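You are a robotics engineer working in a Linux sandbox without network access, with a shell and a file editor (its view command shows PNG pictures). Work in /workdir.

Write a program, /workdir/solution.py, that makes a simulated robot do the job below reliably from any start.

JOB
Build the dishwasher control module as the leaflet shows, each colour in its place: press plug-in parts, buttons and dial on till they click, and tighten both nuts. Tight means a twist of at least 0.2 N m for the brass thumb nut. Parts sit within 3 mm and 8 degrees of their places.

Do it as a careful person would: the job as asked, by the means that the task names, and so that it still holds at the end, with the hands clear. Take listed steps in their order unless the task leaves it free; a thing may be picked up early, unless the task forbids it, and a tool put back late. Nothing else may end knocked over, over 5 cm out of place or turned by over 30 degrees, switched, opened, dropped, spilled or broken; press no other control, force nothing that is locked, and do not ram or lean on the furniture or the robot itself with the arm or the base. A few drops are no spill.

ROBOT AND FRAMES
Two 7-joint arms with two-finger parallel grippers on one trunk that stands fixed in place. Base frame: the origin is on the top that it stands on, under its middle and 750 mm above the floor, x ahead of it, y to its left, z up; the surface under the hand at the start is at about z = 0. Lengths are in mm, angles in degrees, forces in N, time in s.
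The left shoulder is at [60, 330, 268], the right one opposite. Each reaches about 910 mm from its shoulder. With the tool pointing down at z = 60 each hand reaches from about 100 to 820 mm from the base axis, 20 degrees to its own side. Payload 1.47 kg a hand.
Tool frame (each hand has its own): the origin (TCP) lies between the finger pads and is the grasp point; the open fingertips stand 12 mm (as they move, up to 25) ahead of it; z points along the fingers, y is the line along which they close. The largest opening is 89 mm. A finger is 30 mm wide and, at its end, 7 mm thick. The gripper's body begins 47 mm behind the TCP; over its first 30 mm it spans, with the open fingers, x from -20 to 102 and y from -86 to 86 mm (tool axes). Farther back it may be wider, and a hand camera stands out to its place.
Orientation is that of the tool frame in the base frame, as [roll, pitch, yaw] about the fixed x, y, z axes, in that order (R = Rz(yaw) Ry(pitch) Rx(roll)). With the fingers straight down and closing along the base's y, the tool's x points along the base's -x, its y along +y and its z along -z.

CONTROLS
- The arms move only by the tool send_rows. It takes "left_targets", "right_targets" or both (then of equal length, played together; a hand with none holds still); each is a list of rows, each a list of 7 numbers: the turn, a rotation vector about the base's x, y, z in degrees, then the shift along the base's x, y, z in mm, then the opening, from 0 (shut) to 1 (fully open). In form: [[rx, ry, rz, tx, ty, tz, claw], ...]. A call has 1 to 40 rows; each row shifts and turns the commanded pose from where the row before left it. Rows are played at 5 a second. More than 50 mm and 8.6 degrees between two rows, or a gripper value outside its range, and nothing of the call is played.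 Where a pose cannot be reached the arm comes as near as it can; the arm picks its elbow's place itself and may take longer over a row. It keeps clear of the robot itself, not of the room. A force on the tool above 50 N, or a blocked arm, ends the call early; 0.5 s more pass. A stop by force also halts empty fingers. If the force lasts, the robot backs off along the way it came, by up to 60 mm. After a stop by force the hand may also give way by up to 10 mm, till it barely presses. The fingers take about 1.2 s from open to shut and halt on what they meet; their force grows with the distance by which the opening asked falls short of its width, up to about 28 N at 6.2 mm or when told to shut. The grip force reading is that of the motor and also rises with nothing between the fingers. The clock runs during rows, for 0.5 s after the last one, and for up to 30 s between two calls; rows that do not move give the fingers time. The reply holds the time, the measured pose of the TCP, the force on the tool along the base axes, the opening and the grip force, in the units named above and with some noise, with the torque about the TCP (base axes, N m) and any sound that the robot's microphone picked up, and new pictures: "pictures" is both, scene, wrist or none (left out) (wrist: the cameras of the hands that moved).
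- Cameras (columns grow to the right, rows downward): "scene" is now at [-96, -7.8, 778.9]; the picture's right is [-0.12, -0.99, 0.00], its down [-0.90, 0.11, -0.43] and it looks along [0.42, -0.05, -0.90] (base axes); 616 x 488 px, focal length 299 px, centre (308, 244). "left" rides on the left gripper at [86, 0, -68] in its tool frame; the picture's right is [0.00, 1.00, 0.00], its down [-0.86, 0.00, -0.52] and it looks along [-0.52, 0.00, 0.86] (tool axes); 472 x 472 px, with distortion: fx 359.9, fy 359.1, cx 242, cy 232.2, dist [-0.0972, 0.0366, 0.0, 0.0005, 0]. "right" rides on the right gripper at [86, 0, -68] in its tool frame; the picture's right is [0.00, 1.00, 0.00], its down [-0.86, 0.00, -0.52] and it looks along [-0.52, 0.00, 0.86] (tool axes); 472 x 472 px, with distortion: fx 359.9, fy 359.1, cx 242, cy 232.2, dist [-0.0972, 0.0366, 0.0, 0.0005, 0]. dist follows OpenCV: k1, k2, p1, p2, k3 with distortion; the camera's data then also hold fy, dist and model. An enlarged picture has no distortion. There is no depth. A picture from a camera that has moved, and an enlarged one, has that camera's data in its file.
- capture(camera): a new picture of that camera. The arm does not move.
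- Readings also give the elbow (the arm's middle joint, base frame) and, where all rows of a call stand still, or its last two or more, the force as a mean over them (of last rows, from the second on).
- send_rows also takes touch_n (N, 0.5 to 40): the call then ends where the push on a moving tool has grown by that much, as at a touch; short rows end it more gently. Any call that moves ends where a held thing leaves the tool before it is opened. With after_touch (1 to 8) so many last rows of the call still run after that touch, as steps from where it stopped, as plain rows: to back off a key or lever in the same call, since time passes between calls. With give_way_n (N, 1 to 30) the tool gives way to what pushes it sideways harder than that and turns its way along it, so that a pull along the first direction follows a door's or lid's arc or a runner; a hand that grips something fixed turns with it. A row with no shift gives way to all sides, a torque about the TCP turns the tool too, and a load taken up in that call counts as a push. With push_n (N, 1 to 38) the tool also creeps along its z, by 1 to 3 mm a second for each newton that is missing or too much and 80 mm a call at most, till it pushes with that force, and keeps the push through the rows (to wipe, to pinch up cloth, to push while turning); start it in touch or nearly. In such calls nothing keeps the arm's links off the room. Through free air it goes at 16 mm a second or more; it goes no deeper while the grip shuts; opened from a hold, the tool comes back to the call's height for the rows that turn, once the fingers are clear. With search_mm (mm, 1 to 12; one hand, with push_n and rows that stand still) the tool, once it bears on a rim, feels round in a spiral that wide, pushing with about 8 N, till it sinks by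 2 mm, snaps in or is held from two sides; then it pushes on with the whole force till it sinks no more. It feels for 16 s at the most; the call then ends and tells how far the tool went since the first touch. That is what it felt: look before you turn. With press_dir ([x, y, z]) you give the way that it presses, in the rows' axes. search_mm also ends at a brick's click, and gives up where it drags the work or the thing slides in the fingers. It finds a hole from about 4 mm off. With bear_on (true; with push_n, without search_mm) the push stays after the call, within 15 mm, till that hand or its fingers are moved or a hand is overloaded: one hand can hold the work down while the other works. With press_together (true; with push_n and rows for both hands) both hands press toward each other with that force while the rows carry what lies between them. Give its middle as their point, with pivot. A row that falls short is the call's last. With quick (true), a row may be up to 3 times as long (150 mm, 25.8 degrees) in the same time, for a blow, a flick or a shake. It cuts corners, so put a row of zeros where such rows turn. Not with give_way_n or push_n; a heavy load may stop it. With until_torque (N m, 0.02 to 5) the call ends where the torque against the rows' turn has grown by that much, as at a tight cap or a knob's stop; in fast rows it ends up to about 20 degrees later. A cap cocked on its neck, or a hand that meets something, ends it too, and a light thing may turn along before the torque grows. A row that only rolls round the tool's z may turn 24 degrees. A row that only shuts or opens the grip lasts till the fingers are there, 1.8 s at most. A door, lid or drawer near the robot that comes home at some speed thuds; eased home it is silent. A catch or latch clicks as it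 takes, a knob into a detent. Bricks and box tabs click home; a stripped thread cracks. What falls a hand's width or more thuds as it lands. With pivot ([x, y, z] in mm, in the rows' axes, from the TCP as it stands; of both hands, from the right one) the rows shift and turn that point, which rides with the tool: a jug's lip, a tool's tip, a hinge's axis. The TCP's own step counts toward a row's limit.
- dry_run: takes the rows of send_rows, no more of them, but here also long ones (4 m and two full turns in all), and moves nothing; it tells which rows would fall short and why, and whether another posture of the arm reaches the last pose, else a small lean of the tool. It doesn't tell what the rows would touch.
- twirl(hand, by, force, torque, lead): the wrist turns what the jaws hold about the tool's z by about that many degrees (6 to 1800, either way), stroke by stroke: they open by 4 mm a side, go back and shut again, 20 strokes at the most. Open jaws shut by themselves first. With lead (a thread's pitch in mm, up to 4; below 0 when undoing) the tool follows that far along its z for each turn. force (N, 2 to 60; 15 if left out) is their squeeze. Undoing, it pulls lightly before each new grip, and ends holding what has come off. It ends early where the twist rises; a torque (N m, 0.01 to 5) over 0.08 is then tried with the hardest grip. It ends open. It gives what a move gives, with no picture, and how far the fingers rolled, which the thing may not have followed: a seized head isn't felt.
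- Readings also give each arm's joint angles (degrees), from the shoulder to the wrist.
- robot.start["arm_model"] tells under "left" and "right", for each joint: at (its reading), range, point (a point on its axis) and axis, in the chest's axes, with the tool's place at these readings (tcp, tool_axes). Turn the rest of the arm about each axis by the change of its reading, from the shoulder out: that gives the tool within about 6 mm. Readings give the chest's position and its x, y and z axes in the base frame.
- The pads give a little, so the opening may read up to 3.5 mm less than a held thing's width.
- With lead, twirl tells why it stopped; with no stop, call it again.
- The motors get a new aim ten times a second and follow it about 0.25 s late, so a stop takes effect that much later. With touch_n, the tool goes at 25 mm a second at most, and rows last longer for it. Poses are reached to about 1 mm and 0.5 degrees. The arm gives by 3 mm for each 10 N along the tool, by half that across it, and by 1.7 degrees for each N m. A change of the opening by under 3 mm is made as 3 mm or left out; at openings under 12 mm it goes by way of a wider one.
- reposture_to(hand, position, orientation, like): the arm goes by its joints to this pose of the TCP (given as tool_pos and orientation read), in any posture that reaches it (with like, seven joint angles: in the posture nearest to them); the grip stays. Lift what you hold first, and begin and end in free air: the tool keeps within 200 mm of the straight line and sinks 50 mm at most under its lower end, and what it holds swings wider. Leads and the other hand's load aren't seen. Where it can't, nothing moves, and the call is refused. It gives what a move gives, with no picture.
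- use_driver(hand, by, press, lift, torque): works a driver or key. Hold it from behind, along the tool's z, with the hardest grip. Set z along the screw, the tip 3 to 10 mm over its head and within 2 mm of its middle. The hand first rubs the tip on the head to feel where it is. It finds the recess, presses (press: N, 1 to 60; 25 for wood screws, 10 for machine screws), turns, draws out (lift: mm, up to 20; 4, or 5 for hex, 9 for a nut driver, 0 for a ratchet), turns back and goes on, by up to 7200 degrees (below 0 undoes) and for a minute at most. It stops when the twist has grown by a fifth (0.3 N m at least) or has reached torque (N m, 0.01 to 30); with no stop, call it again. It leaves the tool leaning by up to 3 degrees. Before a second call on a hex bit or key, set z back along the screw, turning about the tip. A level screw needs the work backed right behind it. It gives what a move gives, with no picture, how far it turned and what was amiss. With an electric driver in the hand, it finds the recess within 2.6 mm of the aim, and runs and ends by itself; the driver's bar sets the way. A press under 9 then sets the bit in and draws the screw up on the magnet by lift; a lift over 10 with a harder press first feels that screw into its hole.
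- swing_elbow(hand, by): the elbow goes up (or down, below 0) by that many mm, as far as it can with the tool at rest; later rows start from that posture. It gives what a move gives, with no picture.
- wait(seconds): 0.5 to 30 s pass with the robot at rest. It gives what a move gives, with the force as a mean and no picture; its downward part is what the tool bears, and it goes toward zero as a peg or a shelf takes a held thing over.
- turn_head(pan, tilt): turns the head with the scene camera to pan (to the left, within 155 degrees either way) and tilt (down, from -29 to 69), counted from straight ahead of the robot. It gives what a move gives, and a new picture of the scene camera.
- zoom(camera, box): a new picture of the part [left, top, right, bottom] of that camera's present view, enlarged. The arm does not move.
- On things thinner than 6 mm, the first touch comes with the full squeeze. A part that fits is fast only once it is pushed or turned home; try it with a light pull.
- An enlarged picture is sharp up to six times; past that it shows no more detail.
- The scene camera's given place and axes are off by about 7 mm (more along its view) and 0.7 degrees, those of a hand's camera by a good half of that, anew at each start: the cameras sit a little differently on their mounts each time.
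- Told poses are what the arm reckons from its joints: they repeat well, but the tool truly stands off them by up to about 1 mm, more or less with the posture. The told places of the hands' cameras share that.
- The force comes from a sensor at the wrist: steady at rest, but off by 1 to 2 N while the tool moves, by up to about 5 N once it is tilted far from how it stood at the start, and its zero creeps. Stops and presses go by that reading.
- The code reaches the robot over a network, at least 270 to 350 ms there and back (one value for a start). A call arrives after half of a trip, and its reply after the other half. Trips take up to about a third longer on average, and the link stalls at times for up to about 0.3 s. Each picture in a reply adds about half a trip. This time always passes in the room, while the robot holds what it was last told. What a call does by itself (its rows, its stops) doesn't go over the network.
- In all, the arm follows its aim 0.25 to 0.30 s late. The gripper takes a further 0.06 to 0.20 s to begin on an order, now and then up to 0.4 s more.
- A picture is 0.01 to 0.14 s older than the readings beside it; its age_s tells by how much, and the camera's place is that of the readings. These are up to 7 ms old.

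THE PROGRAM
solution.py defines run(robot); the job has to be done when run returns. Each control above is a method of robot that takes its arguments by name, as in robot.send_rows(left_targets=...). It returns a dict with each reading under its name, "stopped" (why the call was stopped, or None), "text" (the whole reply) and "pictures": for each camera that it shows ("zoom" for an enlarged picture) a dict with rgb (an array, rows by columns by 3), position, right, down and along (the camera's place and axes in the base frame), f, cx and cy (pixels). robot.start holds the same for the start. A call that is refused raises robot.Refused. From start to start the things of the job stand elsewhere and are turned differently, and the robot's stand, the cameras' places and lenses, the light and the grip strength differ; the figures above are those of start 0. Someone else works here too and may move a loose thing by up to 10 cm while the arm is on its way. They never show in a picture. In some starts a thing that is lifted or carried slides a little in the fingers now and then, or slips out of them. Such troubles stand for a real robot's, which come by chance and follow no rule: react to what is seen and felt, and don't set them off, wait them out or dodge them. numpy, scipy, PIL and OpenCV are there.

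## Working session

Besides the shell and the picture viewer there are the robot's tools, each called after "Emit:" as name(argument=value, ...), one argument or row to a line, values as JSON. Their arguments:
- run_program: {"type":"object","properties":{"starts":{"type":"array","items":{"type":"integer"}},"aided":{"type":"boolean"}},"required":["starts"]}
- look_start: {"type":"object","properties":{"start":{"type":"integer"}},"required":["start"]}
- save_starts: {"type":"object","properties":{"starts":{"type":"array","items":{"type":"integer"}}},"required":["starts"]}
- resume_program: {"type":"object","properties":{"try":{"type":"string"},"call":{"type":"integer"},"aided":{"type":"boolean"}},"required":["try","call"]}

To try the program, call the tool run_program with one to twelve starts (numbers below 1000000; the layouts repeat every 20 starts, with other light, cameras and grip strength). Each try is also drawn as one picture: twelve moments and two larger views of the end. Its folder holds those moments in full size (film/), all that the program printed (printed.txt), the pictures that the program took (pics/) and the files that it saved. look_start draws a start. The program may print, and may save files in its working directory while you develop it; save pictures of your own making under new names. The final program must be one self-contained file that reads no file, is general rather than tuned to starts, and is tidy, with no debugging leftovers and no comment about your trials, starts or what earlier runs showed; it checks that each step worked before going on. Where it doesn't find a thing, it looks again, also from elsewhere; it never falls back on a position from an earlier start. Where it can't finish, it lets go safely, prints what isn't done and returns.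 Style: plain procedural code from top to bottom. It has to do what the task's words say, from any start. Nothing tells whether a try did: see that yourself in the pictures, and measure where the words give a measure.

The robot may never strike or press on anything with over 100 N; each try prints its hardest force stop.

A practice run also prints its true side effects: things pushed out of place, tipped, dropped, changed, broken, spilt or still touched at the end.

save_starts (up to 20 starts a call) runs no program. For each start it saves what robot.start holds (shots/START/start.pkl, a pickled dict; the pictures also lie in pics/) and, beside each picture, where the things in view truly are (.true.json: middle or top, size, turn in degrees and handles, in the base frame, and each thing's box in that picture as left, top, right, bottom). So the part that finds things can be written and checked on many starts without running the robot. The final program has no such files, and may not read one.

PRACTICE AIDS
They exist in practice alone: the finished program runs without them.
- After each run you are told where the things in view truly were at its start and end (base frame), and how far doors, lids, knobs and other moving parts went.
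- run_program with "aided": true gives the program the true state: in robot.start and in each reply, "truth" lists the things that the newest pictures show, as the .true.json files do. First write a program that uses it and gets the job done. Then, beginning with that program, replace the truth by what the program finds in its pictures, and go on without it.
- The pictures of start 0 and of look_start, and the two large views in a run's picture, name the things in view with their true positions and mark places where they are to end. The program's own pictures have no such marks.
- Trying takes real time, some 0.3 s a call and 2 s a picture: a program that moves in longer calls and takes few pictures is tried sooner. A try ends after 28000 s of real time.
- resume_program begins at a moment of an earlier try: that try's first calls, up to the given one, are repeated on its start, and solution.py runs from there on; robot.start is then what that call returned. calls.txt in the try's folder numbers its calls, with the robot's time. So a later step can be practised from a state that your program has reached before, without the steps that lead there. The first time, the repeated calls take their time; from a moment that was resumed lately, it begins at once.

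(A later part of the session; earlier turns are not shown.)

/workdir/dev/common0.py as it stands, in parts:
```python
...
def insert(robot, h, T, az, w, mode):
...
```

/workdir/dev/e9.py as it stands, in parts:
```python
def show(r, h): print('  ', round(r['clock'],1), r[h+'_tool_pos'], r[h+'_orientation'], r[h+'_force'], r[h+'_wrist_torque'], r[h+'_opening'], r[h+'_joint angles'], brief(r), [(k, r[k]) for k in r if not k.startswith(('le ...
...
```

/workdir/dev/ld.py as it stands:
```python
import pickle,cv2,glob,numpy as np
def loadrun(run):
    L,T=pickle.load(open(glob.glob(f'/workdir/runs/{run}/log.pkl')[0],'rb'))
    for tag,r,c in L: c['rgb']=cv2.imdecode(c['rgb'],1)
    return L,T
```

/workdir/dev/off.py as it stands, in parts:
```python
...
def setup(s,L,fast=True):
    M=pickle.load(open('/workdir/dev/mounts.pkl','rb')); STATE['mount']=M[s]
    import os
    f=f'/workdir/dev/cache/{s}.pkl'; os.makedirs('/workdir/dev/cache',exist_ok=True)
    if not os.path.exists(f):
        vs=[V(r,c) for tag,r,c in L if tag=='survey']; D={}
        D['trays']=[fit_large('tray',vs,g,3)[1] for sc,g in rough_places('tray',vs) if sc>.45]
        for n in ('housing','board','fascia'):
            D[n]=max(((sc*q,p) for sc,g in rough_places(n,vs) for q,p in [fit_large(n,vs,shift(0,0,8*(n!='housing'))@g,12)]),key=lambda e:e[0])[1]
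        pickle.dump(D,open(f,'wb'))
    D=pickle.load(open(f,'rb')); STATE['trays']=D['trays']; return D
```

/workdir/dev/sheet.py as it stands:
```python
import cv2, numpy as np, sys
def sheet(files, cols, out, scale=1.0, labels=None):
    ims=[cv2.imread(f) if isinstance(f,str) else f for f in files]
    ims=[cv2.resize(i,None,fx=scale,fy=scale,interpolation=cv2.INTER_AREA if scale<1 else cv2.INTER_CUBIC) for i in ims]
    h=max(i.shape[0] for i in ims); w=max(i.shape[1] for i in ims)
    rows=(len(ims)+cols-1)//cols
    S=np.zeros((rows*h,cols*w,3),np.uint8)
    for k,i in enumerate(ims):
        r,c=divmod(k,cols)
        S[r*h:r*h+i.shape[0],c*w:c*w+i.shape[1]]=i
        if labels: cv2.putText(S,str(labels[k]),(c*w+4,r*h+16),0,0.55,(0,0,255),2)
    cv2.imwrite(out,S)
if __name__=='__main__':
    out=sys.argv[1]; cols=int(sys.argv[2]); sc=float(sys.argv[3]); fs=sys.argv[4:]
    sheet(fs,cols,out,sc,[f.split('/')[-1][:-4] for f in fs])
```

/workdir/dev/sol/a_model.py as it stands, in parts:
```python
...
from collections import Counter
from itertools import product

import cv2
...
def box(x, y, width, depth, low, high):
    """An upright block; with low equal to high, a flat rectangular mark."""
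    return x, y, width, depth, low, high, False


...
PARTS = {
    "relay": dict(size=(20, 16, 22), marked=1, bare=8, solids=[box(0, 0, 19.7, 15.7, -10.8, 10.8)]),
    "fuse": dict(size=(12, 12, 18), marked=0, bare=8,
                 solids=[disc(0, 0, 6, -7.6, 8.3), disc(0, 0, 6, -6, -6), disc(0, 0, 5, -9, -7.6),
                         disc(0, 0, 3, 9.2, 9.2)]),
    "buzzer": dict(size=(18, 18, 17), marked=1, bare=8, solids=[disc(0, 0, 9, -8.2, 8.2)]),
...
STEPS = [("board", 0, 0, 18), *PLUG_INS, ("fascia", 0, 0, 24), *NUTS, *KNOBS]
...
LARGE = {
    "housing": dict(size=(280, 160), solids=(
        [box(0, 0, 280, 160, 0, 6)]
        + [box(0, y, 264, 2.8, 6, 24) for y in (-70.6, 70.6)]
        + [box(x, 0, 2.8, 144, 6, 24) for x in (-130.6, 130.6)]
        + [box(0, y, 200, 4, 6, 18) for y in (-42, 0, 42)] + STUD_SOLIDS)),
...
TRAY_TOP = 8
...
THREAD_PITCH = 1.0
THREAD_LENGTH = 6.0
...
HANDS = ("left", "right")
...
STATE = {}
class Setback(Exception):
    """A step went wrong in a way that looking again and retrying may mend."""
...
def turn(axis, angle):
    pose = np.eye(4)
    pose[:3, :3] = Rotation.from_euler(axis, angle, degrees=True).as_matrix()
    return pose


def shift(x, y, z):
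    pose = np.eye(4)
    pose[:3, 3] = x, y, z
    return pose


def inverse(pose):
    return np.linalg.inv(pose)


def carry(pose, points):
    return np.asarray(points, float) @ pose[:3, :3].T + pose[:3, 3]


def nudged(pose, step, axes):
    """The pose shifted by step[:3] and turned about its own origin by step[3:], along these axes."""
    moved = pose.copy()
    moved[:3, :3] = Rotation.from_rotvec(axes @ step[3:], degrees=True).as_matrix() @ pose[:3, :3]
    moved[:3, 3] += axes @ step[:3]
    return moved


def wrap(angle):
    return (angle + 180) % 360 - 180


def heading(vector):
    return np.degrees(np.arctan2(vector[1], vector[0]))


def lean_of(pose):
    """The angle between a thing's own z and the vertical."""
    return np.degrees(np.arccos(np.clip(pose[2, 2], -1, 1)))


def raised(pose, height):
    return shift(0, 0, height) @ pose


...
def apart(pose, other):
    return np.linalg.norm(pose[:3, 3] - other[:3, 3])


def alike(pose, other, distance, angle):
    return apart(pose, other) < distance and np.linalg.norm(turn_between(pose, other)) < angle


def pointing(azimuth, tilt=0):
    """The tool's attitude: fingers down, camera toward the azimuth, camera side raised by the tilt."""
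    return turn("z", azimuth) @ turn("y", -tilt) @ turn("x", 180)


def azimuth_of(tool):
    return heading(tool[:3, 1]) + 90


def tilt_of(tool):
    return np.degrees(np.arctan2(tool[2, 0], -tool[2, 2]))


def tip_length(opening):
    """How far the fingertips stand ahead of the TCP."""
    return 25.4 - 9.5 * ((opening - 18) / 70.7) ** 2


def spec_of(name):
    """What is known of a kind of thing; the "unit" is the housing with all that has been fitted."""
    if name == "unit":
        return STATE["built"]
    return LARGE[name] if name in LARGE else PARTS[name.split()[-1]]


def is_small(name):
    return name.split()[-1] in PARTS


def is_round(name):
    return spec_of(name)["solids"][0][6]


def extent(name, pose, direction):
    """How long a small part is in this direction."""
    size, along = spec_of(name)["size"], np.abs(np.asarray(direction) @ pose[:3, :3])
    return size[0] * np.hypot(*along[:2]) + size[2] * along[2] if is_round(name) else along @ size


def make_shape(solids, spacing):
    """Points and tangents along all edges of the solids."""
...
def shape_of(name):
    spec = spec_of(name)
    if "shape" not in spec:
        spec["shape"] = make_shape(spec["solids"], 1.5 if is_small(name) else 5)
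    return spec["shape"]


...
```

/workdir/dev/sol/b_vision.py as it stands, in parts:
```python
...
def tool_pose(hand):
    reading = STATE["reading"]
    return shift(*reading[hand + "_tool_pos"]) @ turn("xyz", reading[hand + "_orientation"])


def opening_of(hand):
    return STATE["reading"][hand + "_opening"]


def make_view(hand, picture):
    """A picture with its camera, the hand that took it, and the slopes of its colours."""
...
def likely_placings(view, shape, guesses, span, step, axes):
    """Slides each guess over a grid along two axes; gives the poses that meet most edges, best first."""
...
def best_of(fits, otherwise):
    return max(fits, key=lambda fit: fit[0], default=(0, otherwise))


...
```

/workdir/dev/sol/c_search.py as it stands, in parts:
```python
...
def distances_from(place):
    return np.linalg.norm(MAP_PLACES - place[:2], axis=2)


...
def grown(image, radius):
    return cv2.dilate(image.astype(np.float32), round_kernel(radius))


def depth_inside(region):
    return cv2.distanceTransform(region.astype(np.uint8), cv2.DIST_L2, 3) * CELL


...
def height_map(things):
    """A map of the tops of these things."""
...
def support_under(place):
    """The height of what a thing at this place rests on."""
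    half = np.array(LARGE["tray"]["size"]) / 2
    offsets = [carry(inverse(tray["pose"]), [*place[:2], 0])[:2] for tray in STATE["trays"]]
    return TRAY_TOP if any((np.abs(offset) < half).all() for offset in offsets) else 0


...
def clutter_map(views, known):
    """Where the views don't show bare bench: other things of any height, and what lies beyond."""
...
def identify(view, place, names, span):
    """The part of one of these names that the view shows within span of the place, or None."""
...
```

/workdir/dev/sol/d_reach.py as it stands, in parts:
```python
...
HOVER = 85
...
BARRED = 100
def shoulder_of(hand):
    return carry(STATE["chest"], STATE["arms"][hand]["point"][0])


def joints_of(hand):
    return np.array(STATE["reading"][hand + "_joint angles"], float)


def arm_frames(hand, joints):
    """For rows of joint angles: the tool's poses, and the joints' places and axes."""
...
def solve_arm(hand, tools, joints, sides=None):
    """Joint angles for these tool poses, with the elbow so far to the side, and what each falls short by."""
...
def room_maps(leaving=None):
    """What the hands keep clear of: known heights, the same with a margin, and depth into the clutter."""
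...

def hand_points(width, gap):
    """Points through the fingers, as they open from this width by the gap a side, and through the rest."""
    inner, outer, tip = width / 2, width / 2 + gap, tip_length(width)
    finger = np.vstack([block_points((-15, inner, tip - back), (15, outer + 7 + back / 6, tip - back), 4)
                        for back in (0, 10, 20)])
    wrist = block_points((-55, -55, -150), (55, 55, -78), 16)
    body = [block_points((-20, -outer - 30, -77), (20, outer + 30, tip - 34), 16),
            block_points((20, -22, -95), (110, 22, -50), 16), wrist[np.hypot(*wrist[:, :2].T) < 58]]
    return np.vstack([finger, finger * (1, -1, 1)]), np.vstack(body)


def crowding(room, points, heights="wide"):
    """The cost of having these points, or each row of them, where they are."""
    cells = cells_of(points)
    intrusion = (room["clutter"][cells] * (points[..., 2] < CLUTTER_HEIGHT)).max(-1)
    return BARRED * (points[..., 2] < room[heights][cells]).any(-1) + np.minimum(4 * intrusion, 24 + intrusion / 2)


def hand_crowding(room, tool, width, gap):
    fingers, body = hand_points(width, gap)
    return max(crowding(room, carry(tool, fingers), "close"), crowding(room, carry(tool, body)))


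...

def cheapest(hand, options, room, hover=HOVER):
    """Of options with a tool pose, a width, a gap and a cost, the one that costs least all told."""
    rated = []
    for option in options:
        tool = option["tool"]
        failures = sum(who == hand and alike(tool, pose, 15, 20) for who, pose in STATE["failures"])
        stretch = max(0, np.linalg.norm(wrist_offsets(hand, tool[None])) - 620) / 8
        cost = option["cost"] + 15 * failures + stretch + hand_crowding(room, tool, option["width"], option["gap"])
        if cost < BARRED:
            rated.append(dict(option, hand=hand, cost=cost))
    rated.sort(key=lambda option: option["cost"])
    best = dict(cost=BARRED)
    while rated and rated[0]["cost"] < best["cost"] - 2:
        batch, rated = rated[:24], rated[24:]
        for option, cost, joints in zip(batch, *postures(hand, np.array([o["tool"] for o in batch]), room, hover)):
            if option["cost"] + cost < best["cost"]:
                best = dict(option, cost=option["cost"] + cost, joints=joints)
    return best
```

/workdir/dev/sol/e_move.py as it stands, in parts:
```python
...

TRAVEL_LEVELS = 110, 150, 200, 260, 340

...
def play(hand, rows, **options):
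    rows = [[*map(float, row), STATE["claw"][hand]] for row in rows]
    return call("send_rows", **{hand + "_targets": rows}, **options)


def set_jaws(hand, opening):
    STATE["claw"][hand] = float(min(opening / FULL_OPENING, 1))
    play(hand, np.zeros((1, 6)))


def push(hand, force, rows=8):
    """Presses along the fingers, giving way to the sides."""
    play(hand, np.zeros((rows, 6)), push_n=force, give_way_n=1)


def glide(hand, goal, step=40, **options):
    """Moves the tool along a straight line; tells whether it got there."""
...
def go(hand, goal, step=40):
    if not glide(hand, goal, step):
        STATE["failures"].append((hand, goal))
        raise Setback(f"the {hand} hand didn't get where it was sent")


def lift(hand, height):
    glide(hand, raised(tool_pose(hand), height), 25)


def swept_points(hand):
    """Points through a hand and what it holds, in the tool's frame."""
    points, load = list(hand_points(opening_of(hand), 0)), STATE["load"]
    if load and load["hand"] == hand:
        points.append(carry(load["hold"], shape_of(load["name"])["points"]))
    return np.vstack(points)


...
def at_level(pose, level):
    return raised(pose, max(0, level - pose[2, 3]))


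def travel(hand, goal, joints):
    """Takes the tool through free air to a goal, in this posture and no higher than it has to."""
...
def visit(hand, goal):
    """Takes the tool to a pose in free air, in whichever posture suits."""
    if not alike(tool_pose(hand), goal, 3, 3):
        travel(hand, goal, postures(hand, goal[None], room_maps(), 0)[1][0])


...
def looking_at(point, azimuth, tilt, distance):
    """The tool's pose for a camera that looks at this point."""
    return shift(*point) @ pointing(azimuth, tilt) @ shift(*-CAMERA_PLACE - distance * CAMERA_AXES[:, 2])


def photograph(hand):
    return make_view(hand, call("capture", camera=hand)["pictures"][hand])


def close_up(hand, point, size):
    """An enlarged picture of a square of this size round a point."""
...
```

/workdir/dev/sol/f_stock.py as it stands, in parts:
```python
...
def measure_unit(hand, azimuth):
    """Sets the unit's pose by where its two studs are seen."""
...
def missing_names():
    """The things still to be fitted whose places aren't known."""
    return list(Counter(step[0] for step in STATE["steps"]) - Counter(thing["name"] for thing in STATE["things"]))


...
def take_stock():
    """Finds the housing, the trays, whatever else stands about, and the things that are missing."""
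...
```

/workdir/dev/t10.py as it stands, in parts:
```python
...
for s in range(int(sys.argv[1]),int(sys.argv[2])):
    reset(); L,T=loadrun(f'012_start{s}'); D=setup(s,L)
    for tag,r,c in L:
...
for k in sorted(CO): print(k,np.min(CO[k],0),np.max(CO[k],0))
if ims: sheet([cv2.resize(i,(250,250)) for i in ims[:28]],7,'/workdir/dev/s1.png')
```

```bash
cd /workdir/dev/sol && sed -i 's/TRAVEL_LEVELS = 110, 150, 200, 260, 340/TRAVEL_LEVELS = 110, 150, 200, 260, 340, 400/' e_move.py && python3 - <<'E'
d=open('d_reach.py').read()
d=d.replace('''def cheapest(hand, options, room, hover=HOVER):
    """Of options with a tool pose, a width, a gap and a cost, the one that costs least all told."""
    rated = []
    for option in options:
''','''def cheapest(hand, options, room, best=None):
    """Of options with a tool pose, a width, a gap and a cost, the one that costs least all told."""
    best, rated = best or dict(cost=BARRED), []
    for option in options:
        if option["cost"] >= best["cost"]:
            continue
''')
d=d.replace('''        if cost < BARRED:
            rated.append(dict(option, hand=hand, cost=cost))
''','''        rated.append(dict(option, hand=hand, cost=cost))
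''').replace('''    best = dict(cost=BARRED)
    while rated''','''    while rated''').replace("for o in batch]), room, hover)):","for o in batch]), room, HOVER)):")
d=d.replace('''def hand_points(width, gap):''','''@lru_cache
def hand_points(width, gap):''').replace("fingers, body = hand_points(width, gap)","fingers, body = hand_points(round(width), gap)")
open('d_reach.py','w').write(d)
e=open('e_move.py').read()
e=e.replace("hand_points(opening_of(hand), 0)","hand_points(round(opening_of(hand)), 0)")
open('e_move.py','w').write(e)
a=open('a_model.py').read()
a=a.replace("from itertools import product\n","from functools import lru_cache\nfrom itertools import product\n")
open('a_model.py','w').write(a)
E
cat > g_handle.py <<'E'
# ---------------------------------------------------------------------------------------------
# Picking up and setting down
# ---------------------------------------------------------------------------------------------

UP = np.array([0, 0, 1.])
LEAST_TILT, MOST_TILT = -15, 66


def seat_of(step):
    """The pose that a step's thing is to end in."""
    name, x, y, z = step
    return STATE["unit"] @ shift(x, y, z + (spec_of(name)["size"][2] / 2 if is_small(name) else 0))


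def settled(name, pose):
    """How a small part comes to rest if it is let go in this pose."""
    axis = np.abs(pose[2, :3]).argmax()
    levelling = Rotation.align_vectors([UP], [pose[:3, axis] * np.sign(pose[2, axis])])[0]
    pose = nudged(pose, np.r_[0, 0, 0, levelling.as_rotvec(degrees=True)], np.eye(3))
    return raised(pose, support_under(pose[:3, 3]) + extent(name, pose, UP) / 2 - pose[2, 3])


def small_grip(thing, aim, cost, azimuth, tilt, offset, height, gap):
    """A grip with the part so far toward the camera, and the fingertips so high above its foot."""
    name, pose = thing["name"], thing["pose"]
    width = extent(name, pose, pointing(azimuth)[:3, 1])
    tips = pose[2, 3] - extent(name, pose, UP) / 2 + height + 15 * abs(np.sin(np.radians(tilt)))
    tool = (shift(*pose[:2, 3], tips) @ turn("z", azimuth) @ shift(-offset, 0, 0)
            @ pointing(0, tilt) @ shift(0, 0, -tip_length(width)))
    return dict(thing=thing, aim=aim, tool=tool, width=width, gap=gap, cost=cost + 5 - gap)


def grips_on(thing, aim):
    """Grips to "fit" a thing at once, to "tip" it a quarter turn toward upright, or only to "move" it."""
    name, pose, spec = thing["name"], thing["pose"], spec_of(thing["name"])
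    if not is_small(name):
        tools = [pose @ shift(*spec["grip"]) @ pointing(spec["heading"] + way) @ shift(0, 0, -tip_length(spec["width"]))
                 for way in (0, 180) if aim == "fit"]
        return [dict(thing=thing, aim=aim, tool=tool, width=spec["width"], gap=6, cost=0) for tool in tools]
    lean, gaps = lean_of(pose), (5, 2.5)
    on_end = abs(lean - 90) > 45
    front = heading(pose[:3, 0 if on_end else 2])
    spins = on_end and is_round(name)
    square = np.arange(0, 360, 15) if spins else (front, front + 180)
    if aim == "fit":
        return [small_grip(thing, aim, extra, azimuth, 0, 0, spec["bare"] + extra, gap)
                for azimuth, extra, gap in product(square, (0, 2), gaps) if lean < 6]
    if aim == "tip":
        tilts = (-3, 3) if is_round(name) else (-10, -3, 3)
        return [small_grip(thing, aim, 2 * tilts.index(tilt) + 2 * (height - 1), azimuth, tilt,
                           extent(name, pose, pointing(azimuth)[:3, 0]) / 2 - 16.5, height, gap)
                for azimuth, tilt, height, gap in product(square if on_end else [front], tilts, (1, 3.8), gaps)
                if lean > 60]
    azimuths = front + np.arange(0, 360, 30 if spins else 90)
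    return [small_grip(thing, aim, 22 + abs(tilt) / 8 + abs(offset) / 2 + height, azimuth, tilt,
                       offset - 15 * np.sin(np.radians(tilt)), height, gap)
            for azimuth, tilt, offset, height, gap
            in product(azimuths, (0, LEAST_TILT, 25, 45), (0, -6, 6, -11, 11), (1.5, 4, 7), gaps)
            if not (tilt and abs(offset) > 6)]


def clear_roll(hand, tool, wrist, way, room):
    """How far the tool can roll one way round a nut, with its wrist that far round already."""
    width = PARTS["nut"]["size"][0]
    for angle in range(0, 168, 12):
        if way * wrist + angle > 148 or hand_crowding(room, tool @ turn("z", way * (angle + 12)), width, 4) > 12:
            return angle
    return 168


def plan_seating(hand, step, hold, width, room):
    """The best of the turns at which a thing that is held in this way can go into its seat."""
    name, options = step[0], []
    for angle in (range(0, 360, 15) if is_round(name) else (0, 180) if is_small(name) else (0,)):
        tool, cost = seat_of(step) @ turn("z", angle) @ inverse(hold), 0
        if name == "nut":
            wrist = wrap(heading(tool[:3, 3] - shoulder_of(hand)) - azimuth_of(tool))
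            cost = (168 - clear_roll(hand, tool, wrist, 1, room)) / 6
        options.append(dict(tool=tool, angle=angle, width=width, gap=3, cost=cost))
    return cheapest(hand, options, room)


def plan_grip(thing, step, aims=("fit", "tip", "move")):
    """The cheapest grip on a thing by either hand, counting in what it takes to seat it."""
    room, best = room_maps(thing), dict(cost=BARRED)
    for aim, hand in product(aims, sorted(HANDS, key=lambda hand: hand not in STATE["out"])):
        grips = grips_on(thing, aim)
        for group in [grips] if is_small(thing["name"]) else [[grip] for grip in grips]:
            extra, seating = 2 * (hand not in STATE["out"]), None
            if aim == "fit" and group:
                seating = plan_seating(hand, step, inverse(group[0]["tool"]) @ thing["pose"], group[0]["width"], room)
                extra += seating["cost"] / 2 if seating["cost"] < BARRED else BARRED
            options = [dict(grip, cost=grip["cost"] + extra, seating=seating) for grip in group]
            best = cheapest(hand, options, room, best)
    return best


def plan_next_grip(thing, step):
    """A grip on the thing or, if it is hemmed in, on a part that is in the way."""
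    grip = plan_grip(thing, step)
    neighbours = [other for other in STATE["things"] if other is not thing and is_small(other["name"])
                  and apart(other["pose"], thing["pose"]) < 60]
    for other in sorted(neighbours, key=lambda other: apart(other["pose"], thing["pose"])):
        if grip["cost"] >= BARRED:
            grip = plan_grip(other, step, ("move",))
    if grip["cost"] >= BARRED:
        forget(thing)
        raise Setback(f"the {thing['name']} can't be reached")
    return grip


def forget(thing):
    STATE["things"] = [other for other in STATE["things"] if other is not thing]


def look_again(hand, thing, ends_known):
    """Measures a thing's pose from just above it."""
    name, pose = thing["name"], thing["pose"]
    if is_small(name):
        names = {step[0] for step in STATE["steps"] if is_small(step[0])}
        found = identify(close_up(hand, pose[:3, 3], 80), pose[:3, 3], names, 9)
        found = found["pose"] if found and found["name"] == name else None
        if found is not None and ends_known and found[:3, 2] @ pose[:3, 2] < -.7:
            found = found @ turn("x", 180)
    else:
        quality, found = fit_flat(photograph(hand), shape_of(name), pose, 8, np.arange(-3, 4), 1, (9, 9, 2, 1, 1, 5))
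        found = found if quality > .45 else None
    if found is None:
        forget(thing)
        raise Setback(f"the {name} isn't where it was")
    thing["pose"] = found


def hover_over(thing, step):
    """Brings a hand over the next thing to be gripped, and gives the grip as seen from there."""
    grip, ends_known = plan_next_grip(thing, step), False
    for _ in range(4):
        hand, before = grip["hand"], grip["thing"]["pose"]
        travel(hand, raised(grip["tool"], HOVER), grip["joints"])
        look_again(hand, grip["thing"], ends_known)
        ends_known |= before[:3, 2] @ grip["thing"]["pose"][:3, 2] < -.7
        grip = plan_next_grip(thing, step)
        if grip["hand"] == hand and alike(raised(grip["tool"], HOVER), tool_pose(hand), 25, 35):
            return grip
    raise Setback(f"no grip on the {thing['name']} held good")


def take(grip):
    """Closes the fingers on a thing and lifts it."""
    hand, thing, tool, width = grip["hand"], grip["thing"], grip["tool"], grip["width"]
    opening = width + 2 * grip["gap"]
    set_jaws(hand, opening)
    go(hand, raised(tool, 32), 20)
    arrived = glide(hand, raised(tool, 6), 5, touch_n=4) and glide(hand, tool, 3, touch_n=4)
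    if arrived:
        set_jaws(hand, 0)
    forget(thing)
    if not arrived or abs(opening_of(hand) - width) > 3:
        STATE["failures"].append((hand, tool))
        set_jaws(hand, opening)
        lift(hand, HOVER)
        raise Setback(f"the fingers didn't get hold of the {thing['name']}")
    hold = inverse(tool) @ thing["pose"]
    hold[::2, 3] = (inverse(tool_pose(hand)) @ thing["pose"])[::2, 3]
    down = -turn("z", azimuth_of(tool))[:3, 0] if grip["aim"] == "tip" else -UP
    STATE["load"] = dict(hand=hand, name=thing["name"], width=opening_of(hand), hold=hold, origin=thing["pose"],
                         down=down @ thing["pose"][:3, :3])
    lift(hand, HOVER)


def let_go(gap):
    load, STATE["load"] = STATE["load"], None
    set_jaws(load["hand"], load["width"] + 2 * gap)


def free_spots(room, near):
    """Roomy places on the bench or a tray with their costs, the best first."""
    space = depth_inside(np.isin(room["heights"], (0, TRAY_TOP)) & (room["clutter"] == 0))
    costs = distances_from(near) / 60 + np.maximum(70 - space, 0) / 6
    for hand in HANDS:
        costs += np.maximum(260 - distances_from(shoulder_of(hand)), 0) / 10
    usable = ((space > 32) & (MAP_PLACES[..., 0] > 160))[::15, ::15]
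    spots = zip(costs[::15, ::15][usable], MAP_PLACES[::15, ::15][usable])
    return sorted(spots, key=lambda spot: spot[0])[:40]


def plan_setting_down(load):
    """The best place and attitude for the hand to leave its load in."""
    name, hold, room = load["name"], load["hold"], room_maps()
    if is_small(name):
        down = hold[:3, :3] @ load["down"]
        tilt = np.clip(np.degrees(np.arctan2(-down[0], down[2])), LEAST_TILT, MOST_TILT)
        spots, places = free_spots(room, (load["origin"] + STATE["unit"])[:2, 3] / 2), []
        for azimuth in range(0, 360, 30):
            attitude = pointing(azimuth, tilt)
            foot = (attitude @ hold)[:3, 3] - UP * extent(name, attitude @ hold, UP) / 2
            places += [(cost, shift(*np.r_[spot, support_under(spot)] - foot) @ attitude) for cost, spot in spots]
    else:
        places = [(0, load["origin"] @ inverse(hold))]
    options = [dict(tool=raised(tool, 6), width=load["width"], gap=5, cost=cost) for cost, tool in places]
    return cheapest(load["hand"], options, room)


def set_down():
    """Leaves a small part on a free spot, and a large one where it came from."""
    load = STATE["load"]
    hand, name, plan = load["hand"], load["name"], plan_setting_down(load)
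    if plan["cost"] >= BARRED:
        raise Setback(f"there is no room to set the {name} down")
    travel(hand, raised(plan["tool"], HOVER), plan["joints"])
    go(hand, raised(plan["tool"], 30), 20)
    if glide(hand, plan["tool"], 4, touch_n=4):
        glide(hand, raised(plan["tool"], -12), 1, touch_n=2)
    if tool_pose(hand)[2, 3] > plan["tool"][2, 3] + 3:
        STATE["failures"].append((hand, plan["tool"]))
        lift(hand, HOVER)
        raise Setback(f"something is in the way of setting the {name} down")
    pose = tool_pose(hand) @ load["hold"]
    STATE["things"].append(dict(name=name, pose=settled(name, pose) if is_small(name) else load["origin"]))
    let_go(5)
    lift(hand, HOVER)
E
cat > h_fit.py <<'E'
# ---------------------------------------------------------------------------------------------
# Fitting
# ---------------------------------------------------------------------------------------------

TIGHT_TORQUE = .3


def add_to_unit(step):
    """Counts the step as done, and its thing as a piece of the unit."""
    x, y, z = (inverse(STATE["unit"]) @ seat_of(step))[:3, 3]
    solids = [(a + x, b + y, width, depth, low + z, high + z, rounded)
              for a, b, width, depth, low, high, rounded in spec_of(step[0])["solids"]]
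    STATE["built"] = dict(size=STATE["built"]["size"], solids=STATE["built"]["solids"] + solids)
    STATE["steps"].pop(0)


def check_hold(view):
    """Measures how the load sits in the fingers; it may have slid or swung between them."""
    load, tool = STATE["load"], view["tool"]
    shape, expected, axes = shape_of(load["name"]), tool @ load["hold"], tool[:3, :3]
    spin = 0 if is_small(load["name"]) else 1
    quality, pose = refine(view, shape, expected, (1, .3, .2, spin, spin, spin), axes)
    guesses = [nudged(expected, np.r_[0, 0, 0, 0, swing, 0], axes) for swing in range(-20, 21, 4)]
    placings = likely_placings(view, shape, guesses, 8, 1, axes.T[::2])[:5]
    slid = best_of([refine(view, shape, start, (2, .3, 2, spin, 8, spin), axes) for start in placings], pose)
    if slid[0] > quality + .08:
        quality, pose = slid
    if quality > .3:
        load["hold"] = inverse(tool) @ pose
    if lean_of(pointing(0) @ load["hold"]) > 8:
        raise Setback(f"the {load['name']} sits askew in the fingers")


def check_seat(view, step):
    """Measures where the unit stands by the surroundings of a seat."""
    name, x, y, _ = step
    nearby = [solid for solid in STATE["built"]["solids"]
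              if abs(solid[0] - x) < solid[2] / 2 + 70 and abs(solid[1] - y) < solid[3] / 2 + 70]
    width, depth, height = spec_of(name)["size"]
    along, _, ahead = STATE["load"]["hold"][:3, 3]
    view["screens"].append(box(along, 0, width + 2, depth + 2, ahead - height / 2 - 1, ahead + height / 2 + 1))
    shape = make_shape([(a - x, b - y, *rest) for a, b, *rest in nearby], 2)
    quality, pose = fit_flat(view, shape, STATE["unit"] @ shift(x, y, 0), 6, (-1.5, 0, 1.5), slack=(9, 9, 0, 0, 0, 1))
    if quality < .33:
        STATE["stale"] = True
        raise Setback("the housing isn't where it was")
    STATE["unit"] = pose @ shift(-x, -y, 0)


def carry_to_seat(step):
    """Takes the load to above its seat; gives the turn at which it is to go in."""
    load = STATE["load"]
    plan = plan_seating(load["hand"], step, load["hold"], load["width"], room_maps())
    if plan["cost"] >= BARRED:
        raise Setback(f"the seat of the {step[0]} can't be reached")
    travel(load["hand"], raised(plan["tool"], HOVER), plan["joints"])
    return plan["angle"]


def seated_tool(step, angle):
    return seat_of(step) @ turn("z", angle) @ inverse(STATE["load"]["hold"])


def height_over(hand, tool):
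    return tool_pose(hand)[2, 3] - tool[2, 3]


def lay_in(step):
    """Lowers the board or the fascia over the studs."""
    hand = STATE["load"]["hand"]
    carry_to_seat(step)
    check_hold(photograph(hand))
    tool = seated_tool(step, 0)
    go(hand, raised(tool, 50), 15)
    go(hand, raised(tool, 44))
    if glide(hand, raised(tool, 22), 1.5, touch_n=5):
        glide(hand, raised(tool, -4), 2, touch_n=6)
    if abs(height_over(hand, tool)) > 2.5:
        glide(hand, raised(tool, HOVER), 10)
        check_hold(photograph(hand))
        raise Setback(f"the {step[0]} didn't go down over the studs")
    let_go(6)
    add_to_unit(step)
    lift(hand, HOVER)


def start_in(step, leeway):
    """Lowers a small part until it is within the leeway of its seat; gives the tool's pose for that seat."""
    hand, angle = STATE["load"]["hand"], carry_to_seat(step)
    for _ in range(3):
        go(hand, raised(seated_tool(step, angle), 32), 25)
        view = close_up(hand, seat_of(step)[:3, 3] + 10 * UP, 110)
        check_hold(view)
        check_seat(view, step)
        tool = seated_tool(step, angle)
        go(hand, raised(tool, 14), 10)
        STATE["clicked"] = False
        glide(hand, raised(tool, 9), 2.5, touch_n=3) and glide(hand, raised(tool, -5), 1, touch_n=3)
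        if height_over(hand, tool) > leeway:
            play(hand, np.zeros((2, 6)), push_n=8 if step[0] == "nut" else 14, search_mm=3)
        if STATE["clicked"] or height_over(hand, tool) <= leeway:
            return tool
        lift(hand, 20)
    raise Setback(f"the {step[0]} didn't find its seat")


def press_with_fingertips(hand, step):
    """Presses on a part that sits in its seat but hasn't clicked."""
    top = seat_of(step)[:3, 3] + UP * spec_of(step[0])["size"][2] / 2
    tool = shift(*top) @ pointing(azimuth_of(tool_pose(hand))) @ shift(0, 0, -tip_length(0))
    go(hand, raised(tool, 14), 15)
    set_jaws(hand, 0)
    glide(hand, raised(tool, -3), 1, touch_n=3)
    for force in (28, 37, 37):
        if not STATE["clicked"]:
            push(hand, force, 10)
    push(hand, 1)


def press_in(step):
    """Presses a plug-in part, a button cap or the dial home until it clicks."""
    hand = STATE["load"]["hand"]
    start_in(step, 3.5)
    for force in (16, 23):
        if not STATE["clicked"]:
            push(hand, force)
    push(hand, 1, 6)
    let_go(3)
    try:
        if not STATE["clicked"]:
            lift(hand, 25)
            press_with_fingertips(hand, step)
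    finally:
        add_to_unit(step)
        if not STATE["clicked"]:
            STATE["faults"].append(f"the {step[0]} is in its place but didn't click")
    lift(hand, HOVER)


def roll(hand, angle, rate, **options):
    """Rolls the tool about its fingers' line; gives how far it went and whether it was stopped."""
    before, count = tool_pose(hand), int(np.ceil(abs(angle) / rate))
    reply = play(hand, [np.r_[before[:3, 2] * angle / count, 0, 0, 0]] * count, **options)
    return angle + wrap(azimuth_of(before) - azimuth_of(tool_pose(hand)) - angle), bool(reply["stopped"])


def regrip_nut(hand, start, sunk):
    """Lets go of a nut, rolls back to the start of the stroke and grips it again, so much lower."""
    set_jaws(hand, PARTS["nut"]["size"][0] + 8)
    back = (azimuth_of(start) - azimuth_of(tool_pose(hand)) + 30) % 360 - 30
    if back > 8:
        roll(hand, -back, 23)
    go(hand, raised(start, -sunk))
    set_jaws(hand, 0)


def twist_on(hand):
    return -np.dot(STATE["reading"][hand + "_wrist_torque"], tool_pose(hand)[:3, 2])


def screw_on(step):
    """Starts a nut on its stud, runs it down stroke by stroke and tightens it."""
    hand = STATE["load"]["hand"]
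    seated = start_in(step, THREAD_LENGTH + 1.3)
    push(hand, 4, 5)
    room, tool = room_maps(), tool_pose(hand)
    wrist = joints_of(hand)[6] * STATE["arms"][hand]["axis"][0][2]
    stroke = max(clear_roll(hand, tool, wrist, 1, room), 24)
    back = min(clear_roll(hand, tool, wrist, -1, room), 168 - stroke)
    start = shift(*tool[:2, 3], seated[2, 3] + THREAD_LENGTH + 1) @ pointing(azimuth_of(tool) + back)
    STATE["load"] = None
    add_to_unit(step)
    fault = "a nut is on its stud but isn't tight"
    STATE["faults"].append(fault)
    turns, full = 0, THREAD_LENGTH / THREAD_PITCH
    while turns < full + 4:
        rolled, snug = roll(hand, stroke, 23 if turns + stroke / 360 < full - .7 else 6, until_torque=.12)
        turns, stroke, back = turns + rolled / 360, stroke + back, 0
        regrip_nut(hand, start, min(turns, full) * THREAD_PITCH)
        if snug:
            slack = twist_on(hand)
            rolled, tight = roll(hand, min(stroke, 58), 1.5, until_torque=TIGHT_TORQUE)
            if turns > full - 1.5 and (tight or twist_on(hand) - slack > .8 * TIGHT_TORQUE):
                STATE["faults"].remove(fault)
                break
            turns += rolled / 360
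            regrip_nut(hand, start, min(turns, full) * THREAD_PITCH)
        play(hand, [(0, 0, 0, 0, 0, -1)])
    set_jaws(hand, PARTS["nut"]["size"][0] + 8)
    lift(hand, HOVER)
E
cat > i_run.py <<'E'
# ---------------------------------------------------------------------------------------------
# The job
# ---------------------------------------------------------------------------------------------

ROUNDS_PER_STEP = 10


def begin(robot):
    start = robot.start
    chest = shift(*start["chest position"])
    chest[:3, :3] = np.transpose(start["chest axes"])
    STATE.clear()
    STATE.update(robot=robot, reading=start, arms=start["arm_model"], chest=chest, out=set(HANDS), load=None,
                 claw=dict.fromkeys(HANDS, 1.), mount={hand: np.eye(4) for hand in HANDS}, calibrated=False,
                 unit=None, built=dict(LARGE["housing"]), things=[], trays=[], clutter=MAP_PLACES[..., 0] > 400,
                 stale=True, surveys=0, steps=list(STEPS), failures=[], faults=[], clicked=False)
    STATE["lens"] = {hand: make_view(hand, start["pictures"][hand]) for hand in HANDS}
    for hand, lens in STATE["lens"].items():
        lens["on_tool"] = inverse(lens["tool"]) @ lens["told"]
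        glide(hand, at_level(tool_pose(hand), 340))


def work_on(step):
    """One round of work on a step: fits its thing, or gets it nearer to where it can be fitted."""
    name = step[0]
    if STATE["load"]:
        set_down()
    if STATE["stale"] or all(thing["name"] != name for thing in STATE["things"]):
        take_stock()
    things = [thing for thing in STATE["things"] if thing["name"] == name]
    if not things:
        STATE["things"] = []
        raise Setback(f"the {name} wasn't found")
    thing = min(things, key=lambda thing: lean_of(thing["pose"]))
    if not is_small(name):
        grip = plan_next_grip(thing, step)
        measure_unit(grip["hand"], azimuth_of(grip["seating"]["tool"]))
    grip = hover_over(thing, step)
    take(grip)
    if grip["aim"] != "fit":
        set_down()
    elif not is_small(name):
        lay_in(step)
    elif name == "nut":
        screw_on(step)
    else:
        press_in(step)


def attempt(action, *arguments):
    try:
        action(*arguments)
    except (Setback, STATE["robot"].Refused) as trouble:
        print(f"Setback: {trouble}")


def run(robot):
    begin(robot)
    rounds = Counter()
    while STATE["steps"] and rounds[STATE["steps"][0]] < ROUNDS_PER_STEP:
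        rounds[STATE["steps"][0]] += 1
        attempt(work_on, STATE["steps"][0])
    for _ in range(3):
        if STATE["load"]:
            attempt(set_down)
    for hand in list(STATE["out"]):
        attempt(park, hand)
    undone = STATE["faults"] + [f"the {step[0]} isn't fitted" for step in STATE["steps"]]
    print("Not done: " + "; ".join(undone) if undone else "The module is built.")
E
cat > z_debug.py <<'E'


# ---- dev only
import time as _time, pickle as _pickle, builtins as _b, traceback as _tb
np.set_printoptions(precision=1, suppress=True, linewidth=250)
def log(*a):
    with open("log.txt", "a") as f: f.write(f"{STATE.get('reading', {}).get('clock', 0):7.1f} " + " ".join(str(x) for x in a) + "\n")
def print(*a):
    log("PRINT", *a); _b.print(round(STATE["reading"]["clock"]), *a)
def _pt(T): return f"{T[:3, 3]} az{azimuth_of(T):.0f} t{tilt_of(T):.1f}"
def _pp(T): return f"{T[:3, 3]} yaw{heading(T[:3, 0]):.1f} lean{lean_of(T):.1f}"
def _tw(T): return np.r_[T[:3, 3], Rotation.from_matrix(T[:3, :3]).as_rotvec(degrees=True)]
_N = [0]; _PICS = []
_call = call
def call(control, **a):
    _N[0] += 1
    try: r = _call(control, **a)
    except Exception as e:
        log(f"#{_N[0]}", control, "EXC", type(e).__name__, str(e)[:200], {k: np.round(v) for k, v in a.items() if k in ("position", "like")}); raise
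    h = a.get("hand") or ("left" if "left_targets" in a else "right" if "right_targets" in a else None)
    if h:
        o = {k: v for k, v in a.items() if k in ("touch_n", "push_n", "search_mm", "until_torque")}
        extra = f"j{np.round(joints_of(h))} like{np.round(a['like'])}" if "like" in a else f"F{r[h + '_force']} Tz{r[h + '_wrist_torque'][2]}"
        log(f"#{_N[0]}", h[0], control[:4], len(a.get(h + "_targets", [])), o or "", _pt(tool_pose(h)), extra, "o", r[h + "_opening"], r.get("heard") or "", "STOP " + r["stopped"][:75] if r["stopped"] else "")
    for c in r.get("pictures", {}).values():
        c = dict(c); c["rgb"] = cv2.imencode(".jpg", c["rgb"], [cv2.IMWRITE_JPEG_QUALITY, 97, cv2.IMWRITE_JPEG_SAMPLING_FACTOR, cv2.IMWRITE_JPEG_SAMPLING_FACTOR_444])[1]
        st = {k: STATE[k] for k in ("mount", "unit", "trays", "load", "steps", "calibrated", "things")}
        with open("pics.pkl", "ab") as f: _pickle.dump((_N[0], a["camera"], {k: v for k, v in STATE["reading"].items() if k not in ("pictures", "text", "arm_model")}, c, st), f)
        log(f"#{_N[0]}", control, a["camera"])
    return r
def _spy(name, show):
    f = globals()[name]
    def g(*a, **k):
        t = _time.process_time(); r = f(*a, **k); s = show(r, *a, **k)
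        if s: log("   ", name, s, f"({_time.process_time() - t:.1f}s)")
        return r
    globals()[name] = g
_spy("identify", lambda r, v, p, *a: f"{np.round(p[:2])} -> " + (f"{r['name']} q{r['quality']:.2f} {_pp(r['pose'])}" if r else "None"))
_spy("find_large", lambda r, n, v: f"{n} " + (_pp(r) if r is not None else "None"))
_spy("calibrate", lambda r, h, *a: f"{h} q{r[0]:.2f} {_pp(r[1])} mount {_tw(STATE['mount'][h])}")
_spy("plan_grip", lambda r, t, *a: f"{t['name']} cost {r['cost']:.1f} " + (f"{r['hand']} {r['aim']} gap{r['gap']} {_pt(r['tool'])}" if "hand" in r else ""))
_spy("plan_setting_down", lambda r, l: f"cost {r['cost']:.1f} " + (_pt(r["tool"]) if "hand" in r else ""))
_spy("measure_unit", lambda r, *a: _pp(STATE["unit"]))
_spy("add_to_unit", lambda r, s: f"DONE {s} clicked {STATE['clicked']}")
_spy("seated_tool", lambda r, *a: _pt(r))
_Q = []
_fit_flat = fit_flat
def fit_flat(*a, **k):
    r = _fit_flat(*a, **k); _Q.append(r[0]); return r
_refine = refine; _R = []
def refine(*a, **k):
    r = _refine(*a, **k); _R.append(r); return r
_check_hold = check_hold
def check_hold(view):
    _R.clear(); old = STATE["load"]["hold"]
    try: _check_hold(view)
    finally:
        d = lambda p: _tw(inverse(view["tool"]) @ p @ inverse(old) @ shift(*old[:3, 3])) - np.r_[old[:3, 3], 0, 0, 0]
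        s = best_of(_R[1:], _R[0][1]); log("    check_hold", STATE["load"]["name"], f"q{_R[0][0]:.2f}", d(_R[0][1]), f"slid q{s[0]:.2f}", d(s[1]))
_check_seat = check_seat
def check_seat(view, step):
    old = seat_of(step)
    try: _check_seat(view, step)
    finally: log("    check_seat", step[0], f"q{_Q[-1]:.2f}", _tw(inverse(old) @ seat_of(step))[[0, 1, 5]])
_spy("look_again", lambda r, h, t, e: None if is_small(t["name"]) else f"{t['name']} q{_Q[-1]:.2f} {_pp(t['pose'])}")
_work_on = work_on
def work_on(step):
    log("== ROUND", step)
    if STOP_AT and step[0] == STOP_AT: raise KeyboardInterrupt
    _work_on(step)
_run = run
STOP_AT = None
def run(robot):
    try: _run(robot)
    except KeyboardInterrupt: pass
    except Exception: log(_tb.format_exc()); _b.print(_tb.format_exc()[-600:])
E
cat > ../build.py <<'E'
import glob,sys
src='\n\n'.join(open(f).read() for f in sorted(glob.glob('/workdir/dev/sol/[a-y]_*.py')))
if 'final' not in sys.argv:
    src+=open('/workdir/dev/sol/z_debug.py').read()+''.join(a+'\n' for a in sys.argv[1:])
open('/workdir/solution.py','w').write(src)
print(len(src.splitlines()),'lines; longest',max(map(len,src.split('# ---- dev only')[0].splitlines())))
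E
cd /workdir && python3 dev/build.py && python3 -c "import solution" && python3 -m pyflakes solution.py 2>&1 | head; python3 -c "import scipy,cv2,sys;print(scipy.__version__,cv2.__version__,sys.version)"
```

```text
1740 lines; longest 121
python3.13: No module named pyflakes
1.16.1 4.12.0 3.13.15 (main, Aug  5 2026, 12:25:43) [GCC 15.3.0]
```

```bash
cd /workdir && wc -l dev/sol/* && cat > dev/mock.py <<'E'
# planner-only mock: real survey pictures for the clutter, true poses for the things, ideal kinematics
import sys,glob,time,pickle,json; sys.path.insert(0,'/workdir/dev')
for f in sorted(glob.glob('/workdir/dev/sol/[a-y]_*.py')): exec(compile(open(f).read(),f,'exec'))
from ld import loadrun
np.set_printoptions(precision=0,suppress=True,linewidth=200)
def nm(n):
    for k in ('relay','fuse','buzzer','display','nut','dial'):
        if k in n: return k
    if 'plug' in n: return n.split()[0]+' plug'
    if 'cap' in n: return n.split()[0]+' cap'
class Robot:
    class Refused(Exception): pass
    def __init__(s,start): s.start=start; s.r=dict(start); s.n=Counter()
    def put(s,h,T,q):
        q,short=solve_arm(h,T[None],np.array([q],float)); T=arm_frames(h,q)[0][0]
        s.r=dict(s.r); s.r[h+'_tool_pos']=T[:3,3]; s.r[h+'_orientation']=Rotation.from_matrix(T[:3,:3]).as_euler('xyz',degrees=True); s.r[h+'_joint angles']=q[0]; s.r['stopped']=None; return s.r
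    def reposture_to(s,hand,position,orientation,like):
        s.n['repost']+=1; s.n[f'z{int(position[2]//50*50)}']+=1; return s.put(hand,shift(*position)@turn('xyz',orientation),like)
    def send_rows(s,left_targets=None,right_targets=None,**k):
        h='left' if left_targets else 'right'; T=tool_pose(h); s.n['rows']+=1
        for row in left_targets or right_targets: T=nudged(T,np.r_[row[3:6],row[:3]],np.eye(3))
        s.r[h+'_opening']=max(row[6]*88.7,W[0])
        return s.put(h,T,joints_of(h))
W=[0]
_take=take
def take(g):
    W[0]=g['width']; _take(g); print('  ',g['thing']['name'],g['hand'],g['aim'],f"c{g['cost']:.0f} gap{g['gap']}",g['tool'][:3,3],f"az{azimuth_of(g['tool']):.0f} t{tilt_of(g['tool']):.0f}",joints_of(g['hand'])) if g['aim']!='fit' or g['cost']>8 else 0
_psd=plan_setting_down
def plan_setting_down(l):
    g=_psd(l); print('      down',f"c{g['cost']:.0f}",g['tool'][:3,3],f"az{azimuth_of(g['tool']):.0f} t{tilt_of(g['tool']):.0f}",g['joints']); return g
def look_again(*a): pass
def measure_unit(hand,az): visit(hand, looking_at(STATE["unit"][:3, 3], az, 15, 340) @ shift(20, 0, 0))
def take_stock(): raise KeyboardInterrupt
def fit(step):
    h=STATE['load']['hand']; a=carry_to_seat(step); go(h,seated_tool(step,a))
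    if step[0]=='nut':
        w=joints_of(h)[6]*STATE["arms"][h]["axis"][0][2]; print('   nut',h,tool_pose(h)[:3,3],[clear_roll(h,tool_pose(h),w,k,room_maps()) for k in (1,-1)],joints_of(h))
    let_go(3); add_to_unit(step); lift(h,HOVER)
lay_in=screw_on=press_in=fit
for s in map(int,sys.argv[1:]):
    t0=time.time(); print('start',s)
    R=Robot(pickle.load(open(f'/workdir/shots/{s}/start.pkl','rb'))); begin(R)
    L,T=loadrun(f'012_start{s}'); D=pickle.load(open(f'/workdir/dev/cache/{s}.pkl','rb')); STATE['mount']=pickle.load(open('/workdir/dev/mounts.pkl','rb'))[s]
    keep=STATE['reading']; vs=[]
    for tag,r,c in L:
        if tag=='survey': STATE['reading']=r; vs.append(make_view(min(HANDS,key=lambda h:np.linalg.norm(np.array(r[h+'_tool_pos'])-c['position'])),c))
    STATE['reading']=keep
    STATE.update(unit=D['housing'],trays=[dict(name='tray',pose=p) for p in D['trays']],things=[dict(name=n,pose=D[n]) for n in('board','fascia')],stale=False)
    STATE['clutter']=clutter_map(vs,grown(height_map(STATE['things']+STATE['trays']+[dict(name='unit',pose=STATE['unit'])]),16)>0)
    for t in T:
        if 'centre' in t and nm(t['name']) and max(t.get('size',[99]))<50:
            n=nm(t['name']); P=shift(*t['centre'])@turn('z',t['yaw'])
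            if t['tilt']>45: P=P@turn('x',90)
            else: P=P@turn('x',t['tilt'])
            STATE['things'].append(dict(name=n,pose=settled(n,P) if t['tilt']<5 or t['tilt']>85 else P))
    for thing in STATE["things"]: STATE["clutter"] &= grown(height_map([thing]), 22) == 0
    for place in (np.zeros(2), *map(shoulder_of, HANDS)): STATE["clutter"] &= distances_from(place) > 150
    if missing_names(): print('missing',missing_names())
    k=0
    while STATE['steps'] and k<45:
        k+=1
        if STATE['steps'][0][0] in missing_names() and all(t['name']!=STATE['steps'][0][0] for t in STATE['things']): add_to_unit(STATE['steps'][0]); continue
        attempt(work_on,STATE['steps'][0])
    print(dict(R.n),len(STATE['steps']),round(time.time()-t0))
E
python3 dev/mock.py 0
```

```text
  273 dev/sol/a_model.py
  246 dev/sol/b_vision.py
  241 dev/sol/c_search.py
  143 dev/sol/d_reach.py
  153 dev/sol/e_move.py
  112 dev/sol/f_stock.py
  221 dev/sol/g_handle.py
  190 dev/sol/h_fit.py
   69 dev/sol/i_run.py
   76 dev/sol/z_debug.py
 1724 total
start 0
missing ['red cap', 'green cap', 'dial']
   relay left tip c0 gap5 [431. 459.  29.] az-16 t-10 [-16.   1.  -1. 135.  -7.  53. -28.]
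      down c6 [275.  79.  33.] az210 t66 [ -11.   21.   31.  130.   37.   83. -150.]
   fuse left tip c0 gap5 [344. 233.  35.] az91 t-3 [ 17. -25.   0. 160.   4.  44. 105.]
      down c5 [380.  53.  32.] az90 t66 [ 73.  46. -20.  87. -21. 105. 147.]
   blue plug right move c26 gap5 [160. 270.  30.] az1 t-15 [76. 36. -0. 85. 16. 64. 67.]
      down c2 [263.  70.  36.] az0 t-15 [ 57.  10.   0. 123.  15.  56.  48.]
   blue plug right tip c0 gap5 [248.  70.  29.] az180 t-10 [  73.    2.   -5.  136.  -15.   39. -101.]
      down c4 [276.  60.  33.] az150 t66 [  40.   27.   -6.  116.   58.   87. -148.]
   yellow plug left tip c6 gap5 [407. 248.  39.] az49 t-10 [  9.  -9.   0. 144.  11.  50.  50.]
      down c4 [380.  48.  34.] az90 t66 [ 74.  47. -20.  85. -21. 106. 147.]
   nut right [ 341. -188.   78.] [168, 48] [  27.  -13.   -0.  159.   -0.   34. -101.]
   nut right [166. -62.  78.] [168, 60] [ 68. -19.  -0. 164.  -0.  35. -91.]
Setback: the left hand found no way
Setback: the left hand found no way
Setback: the left hand found no way
Setback: the left hand found no way
Setback: the left hand found no way
Setback: the left hand found no way
Setback: the left hand found no way
Setback: the left hand found no way
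Setback: the left hand found no way
Setback: the left hand found no way
Setback: the left hand found no way
Setback: the left hand found no way
Setback: the left hand found no way
Setback: the left hand found no way
Setback: the left hand found no way
Setback: the left hand found no way
Setback: the left hand found no way
Setback: the left hand found no way
Setback: the left hand found no way
Setback: the left hand found no way
Setback: the left hand found no way
Setback: the left hand found no way
Setback: the left hand found no way
Setback: the left hand found no way
Setback: the left hand found no way
{'rows': 241, 'repost': 48, 'z300': 16, 'z200': 3, 'z100': 17, 'z150': 4, 'z250': 6, 'z400': 2} 4 49
```

```bash
cd /workdir && cat > /tmp/dbg.py <<'E'
import sys
src=open('/workdir/dev/mock.py').read()
src=src.replace("for s in map(int,sys.argv[1:]):","""_tr=travel
def travel(h,g,j):
    try: _tr(h,g,j)
    except Setback:
        print(h,STATE['steps'][0],tool_pose(h)[:3,3],azimuth_of(tool_pose(h)),joints_of(h),'->',g[:3,3],azimuth_of(g),j,STATE['load'] and STATE['load']['name'])
        room=room_maps()
        for level in TRAVEL_LEVELS:
            poses=np.array([at_level(p,level) for p in (tool_pose(h),g)]); stops,short=solve_arm(h,poses,np.array([joints_of(h),j]))
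            J=np.linspace(*stops,16); tools=arm_frames(h,J)[0]; print(level,short,np.array([crowding(room, carry(raised(tool, -20), swept_points(h))) for tool in tools]))
        raise SystemExit
for s in map(int,sys.argv[1:]):""")
exec(src)
E
python3 /tmp/dbg.py 0 | tail -8
```

```text
   nut right [166. -62.  78.] [168, 60] [ 68. -19.  -0. 164.  -0.  35. -91.]
left ('white cap', -62, -42, 50.5) [230. 660. 340.] 59.999999999999986 [-63. -21.  -0. 119.  -0.  82.  -3.] -> [ 362. -305.  113.] -75.00000000000003 [ 43.  70.  61.  45. -55.  85.   6.] None
110 [0. 0.] [  0.  59.  60.  42.   0.   8.  45.  99. 111. 133. 131. 110.  73.  49.   0.  32.]
150 [0. 1.] [  0.  59.  55.  33.   0.  28.  48.  95. 121. 114. 100.  77.  56.  34.   0.  31.]
200 [0. 7.] [ 0.  0. 44. 31.  0.  8. 44. 53. 80. 98. 84. 66. 53. 32.  0. 33.]
260 [ 0. 17.] [ 0.  0.  0.  0.  0.  0.  0.  0.  0.  0.  0. 47. 43.  0.  0. 32.]
340 [ 0. 41.] [ 0.  0.  0.  0.  0.  0.  0.  0.  0.  0.  0.  0.  0.  0.  0. 19.]
400 [ 0. 66.] [0. 0. 0. 0. 0. 0. 0. 0. 0. 0. 0. 0. 0. 0. 0. 0.]
```

```bash
cd /workdir && cat > /tmp/dbg.py <<'E'
import sys
src=open('/workdir/dev/mock.py').read()
src=src.replace("    k=0\n","""    room=room_maps(); im=np.dstack([(room['clutter']>0)*90+STATE['clutter']*120,(room['heights']*4).clip(0,255),(room['heights']>0)*80]).astype(np.uint8); IM.append(im[::-1,::-1][100:].copy()); continue\n""").replace("W=[0]","W=[0];IM=[]")
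exec(src)
from sheet import sheet
sheet(IM,2,'/workdir/dev/s1.png',.9)
E
python3 /tmp/dbg.py 0 4 7 8 | tail -8
```

```text
start 0
missing ['red cap', 'green cap', 'dial']
start 4
start 7
missing ['dial']
start 8
```

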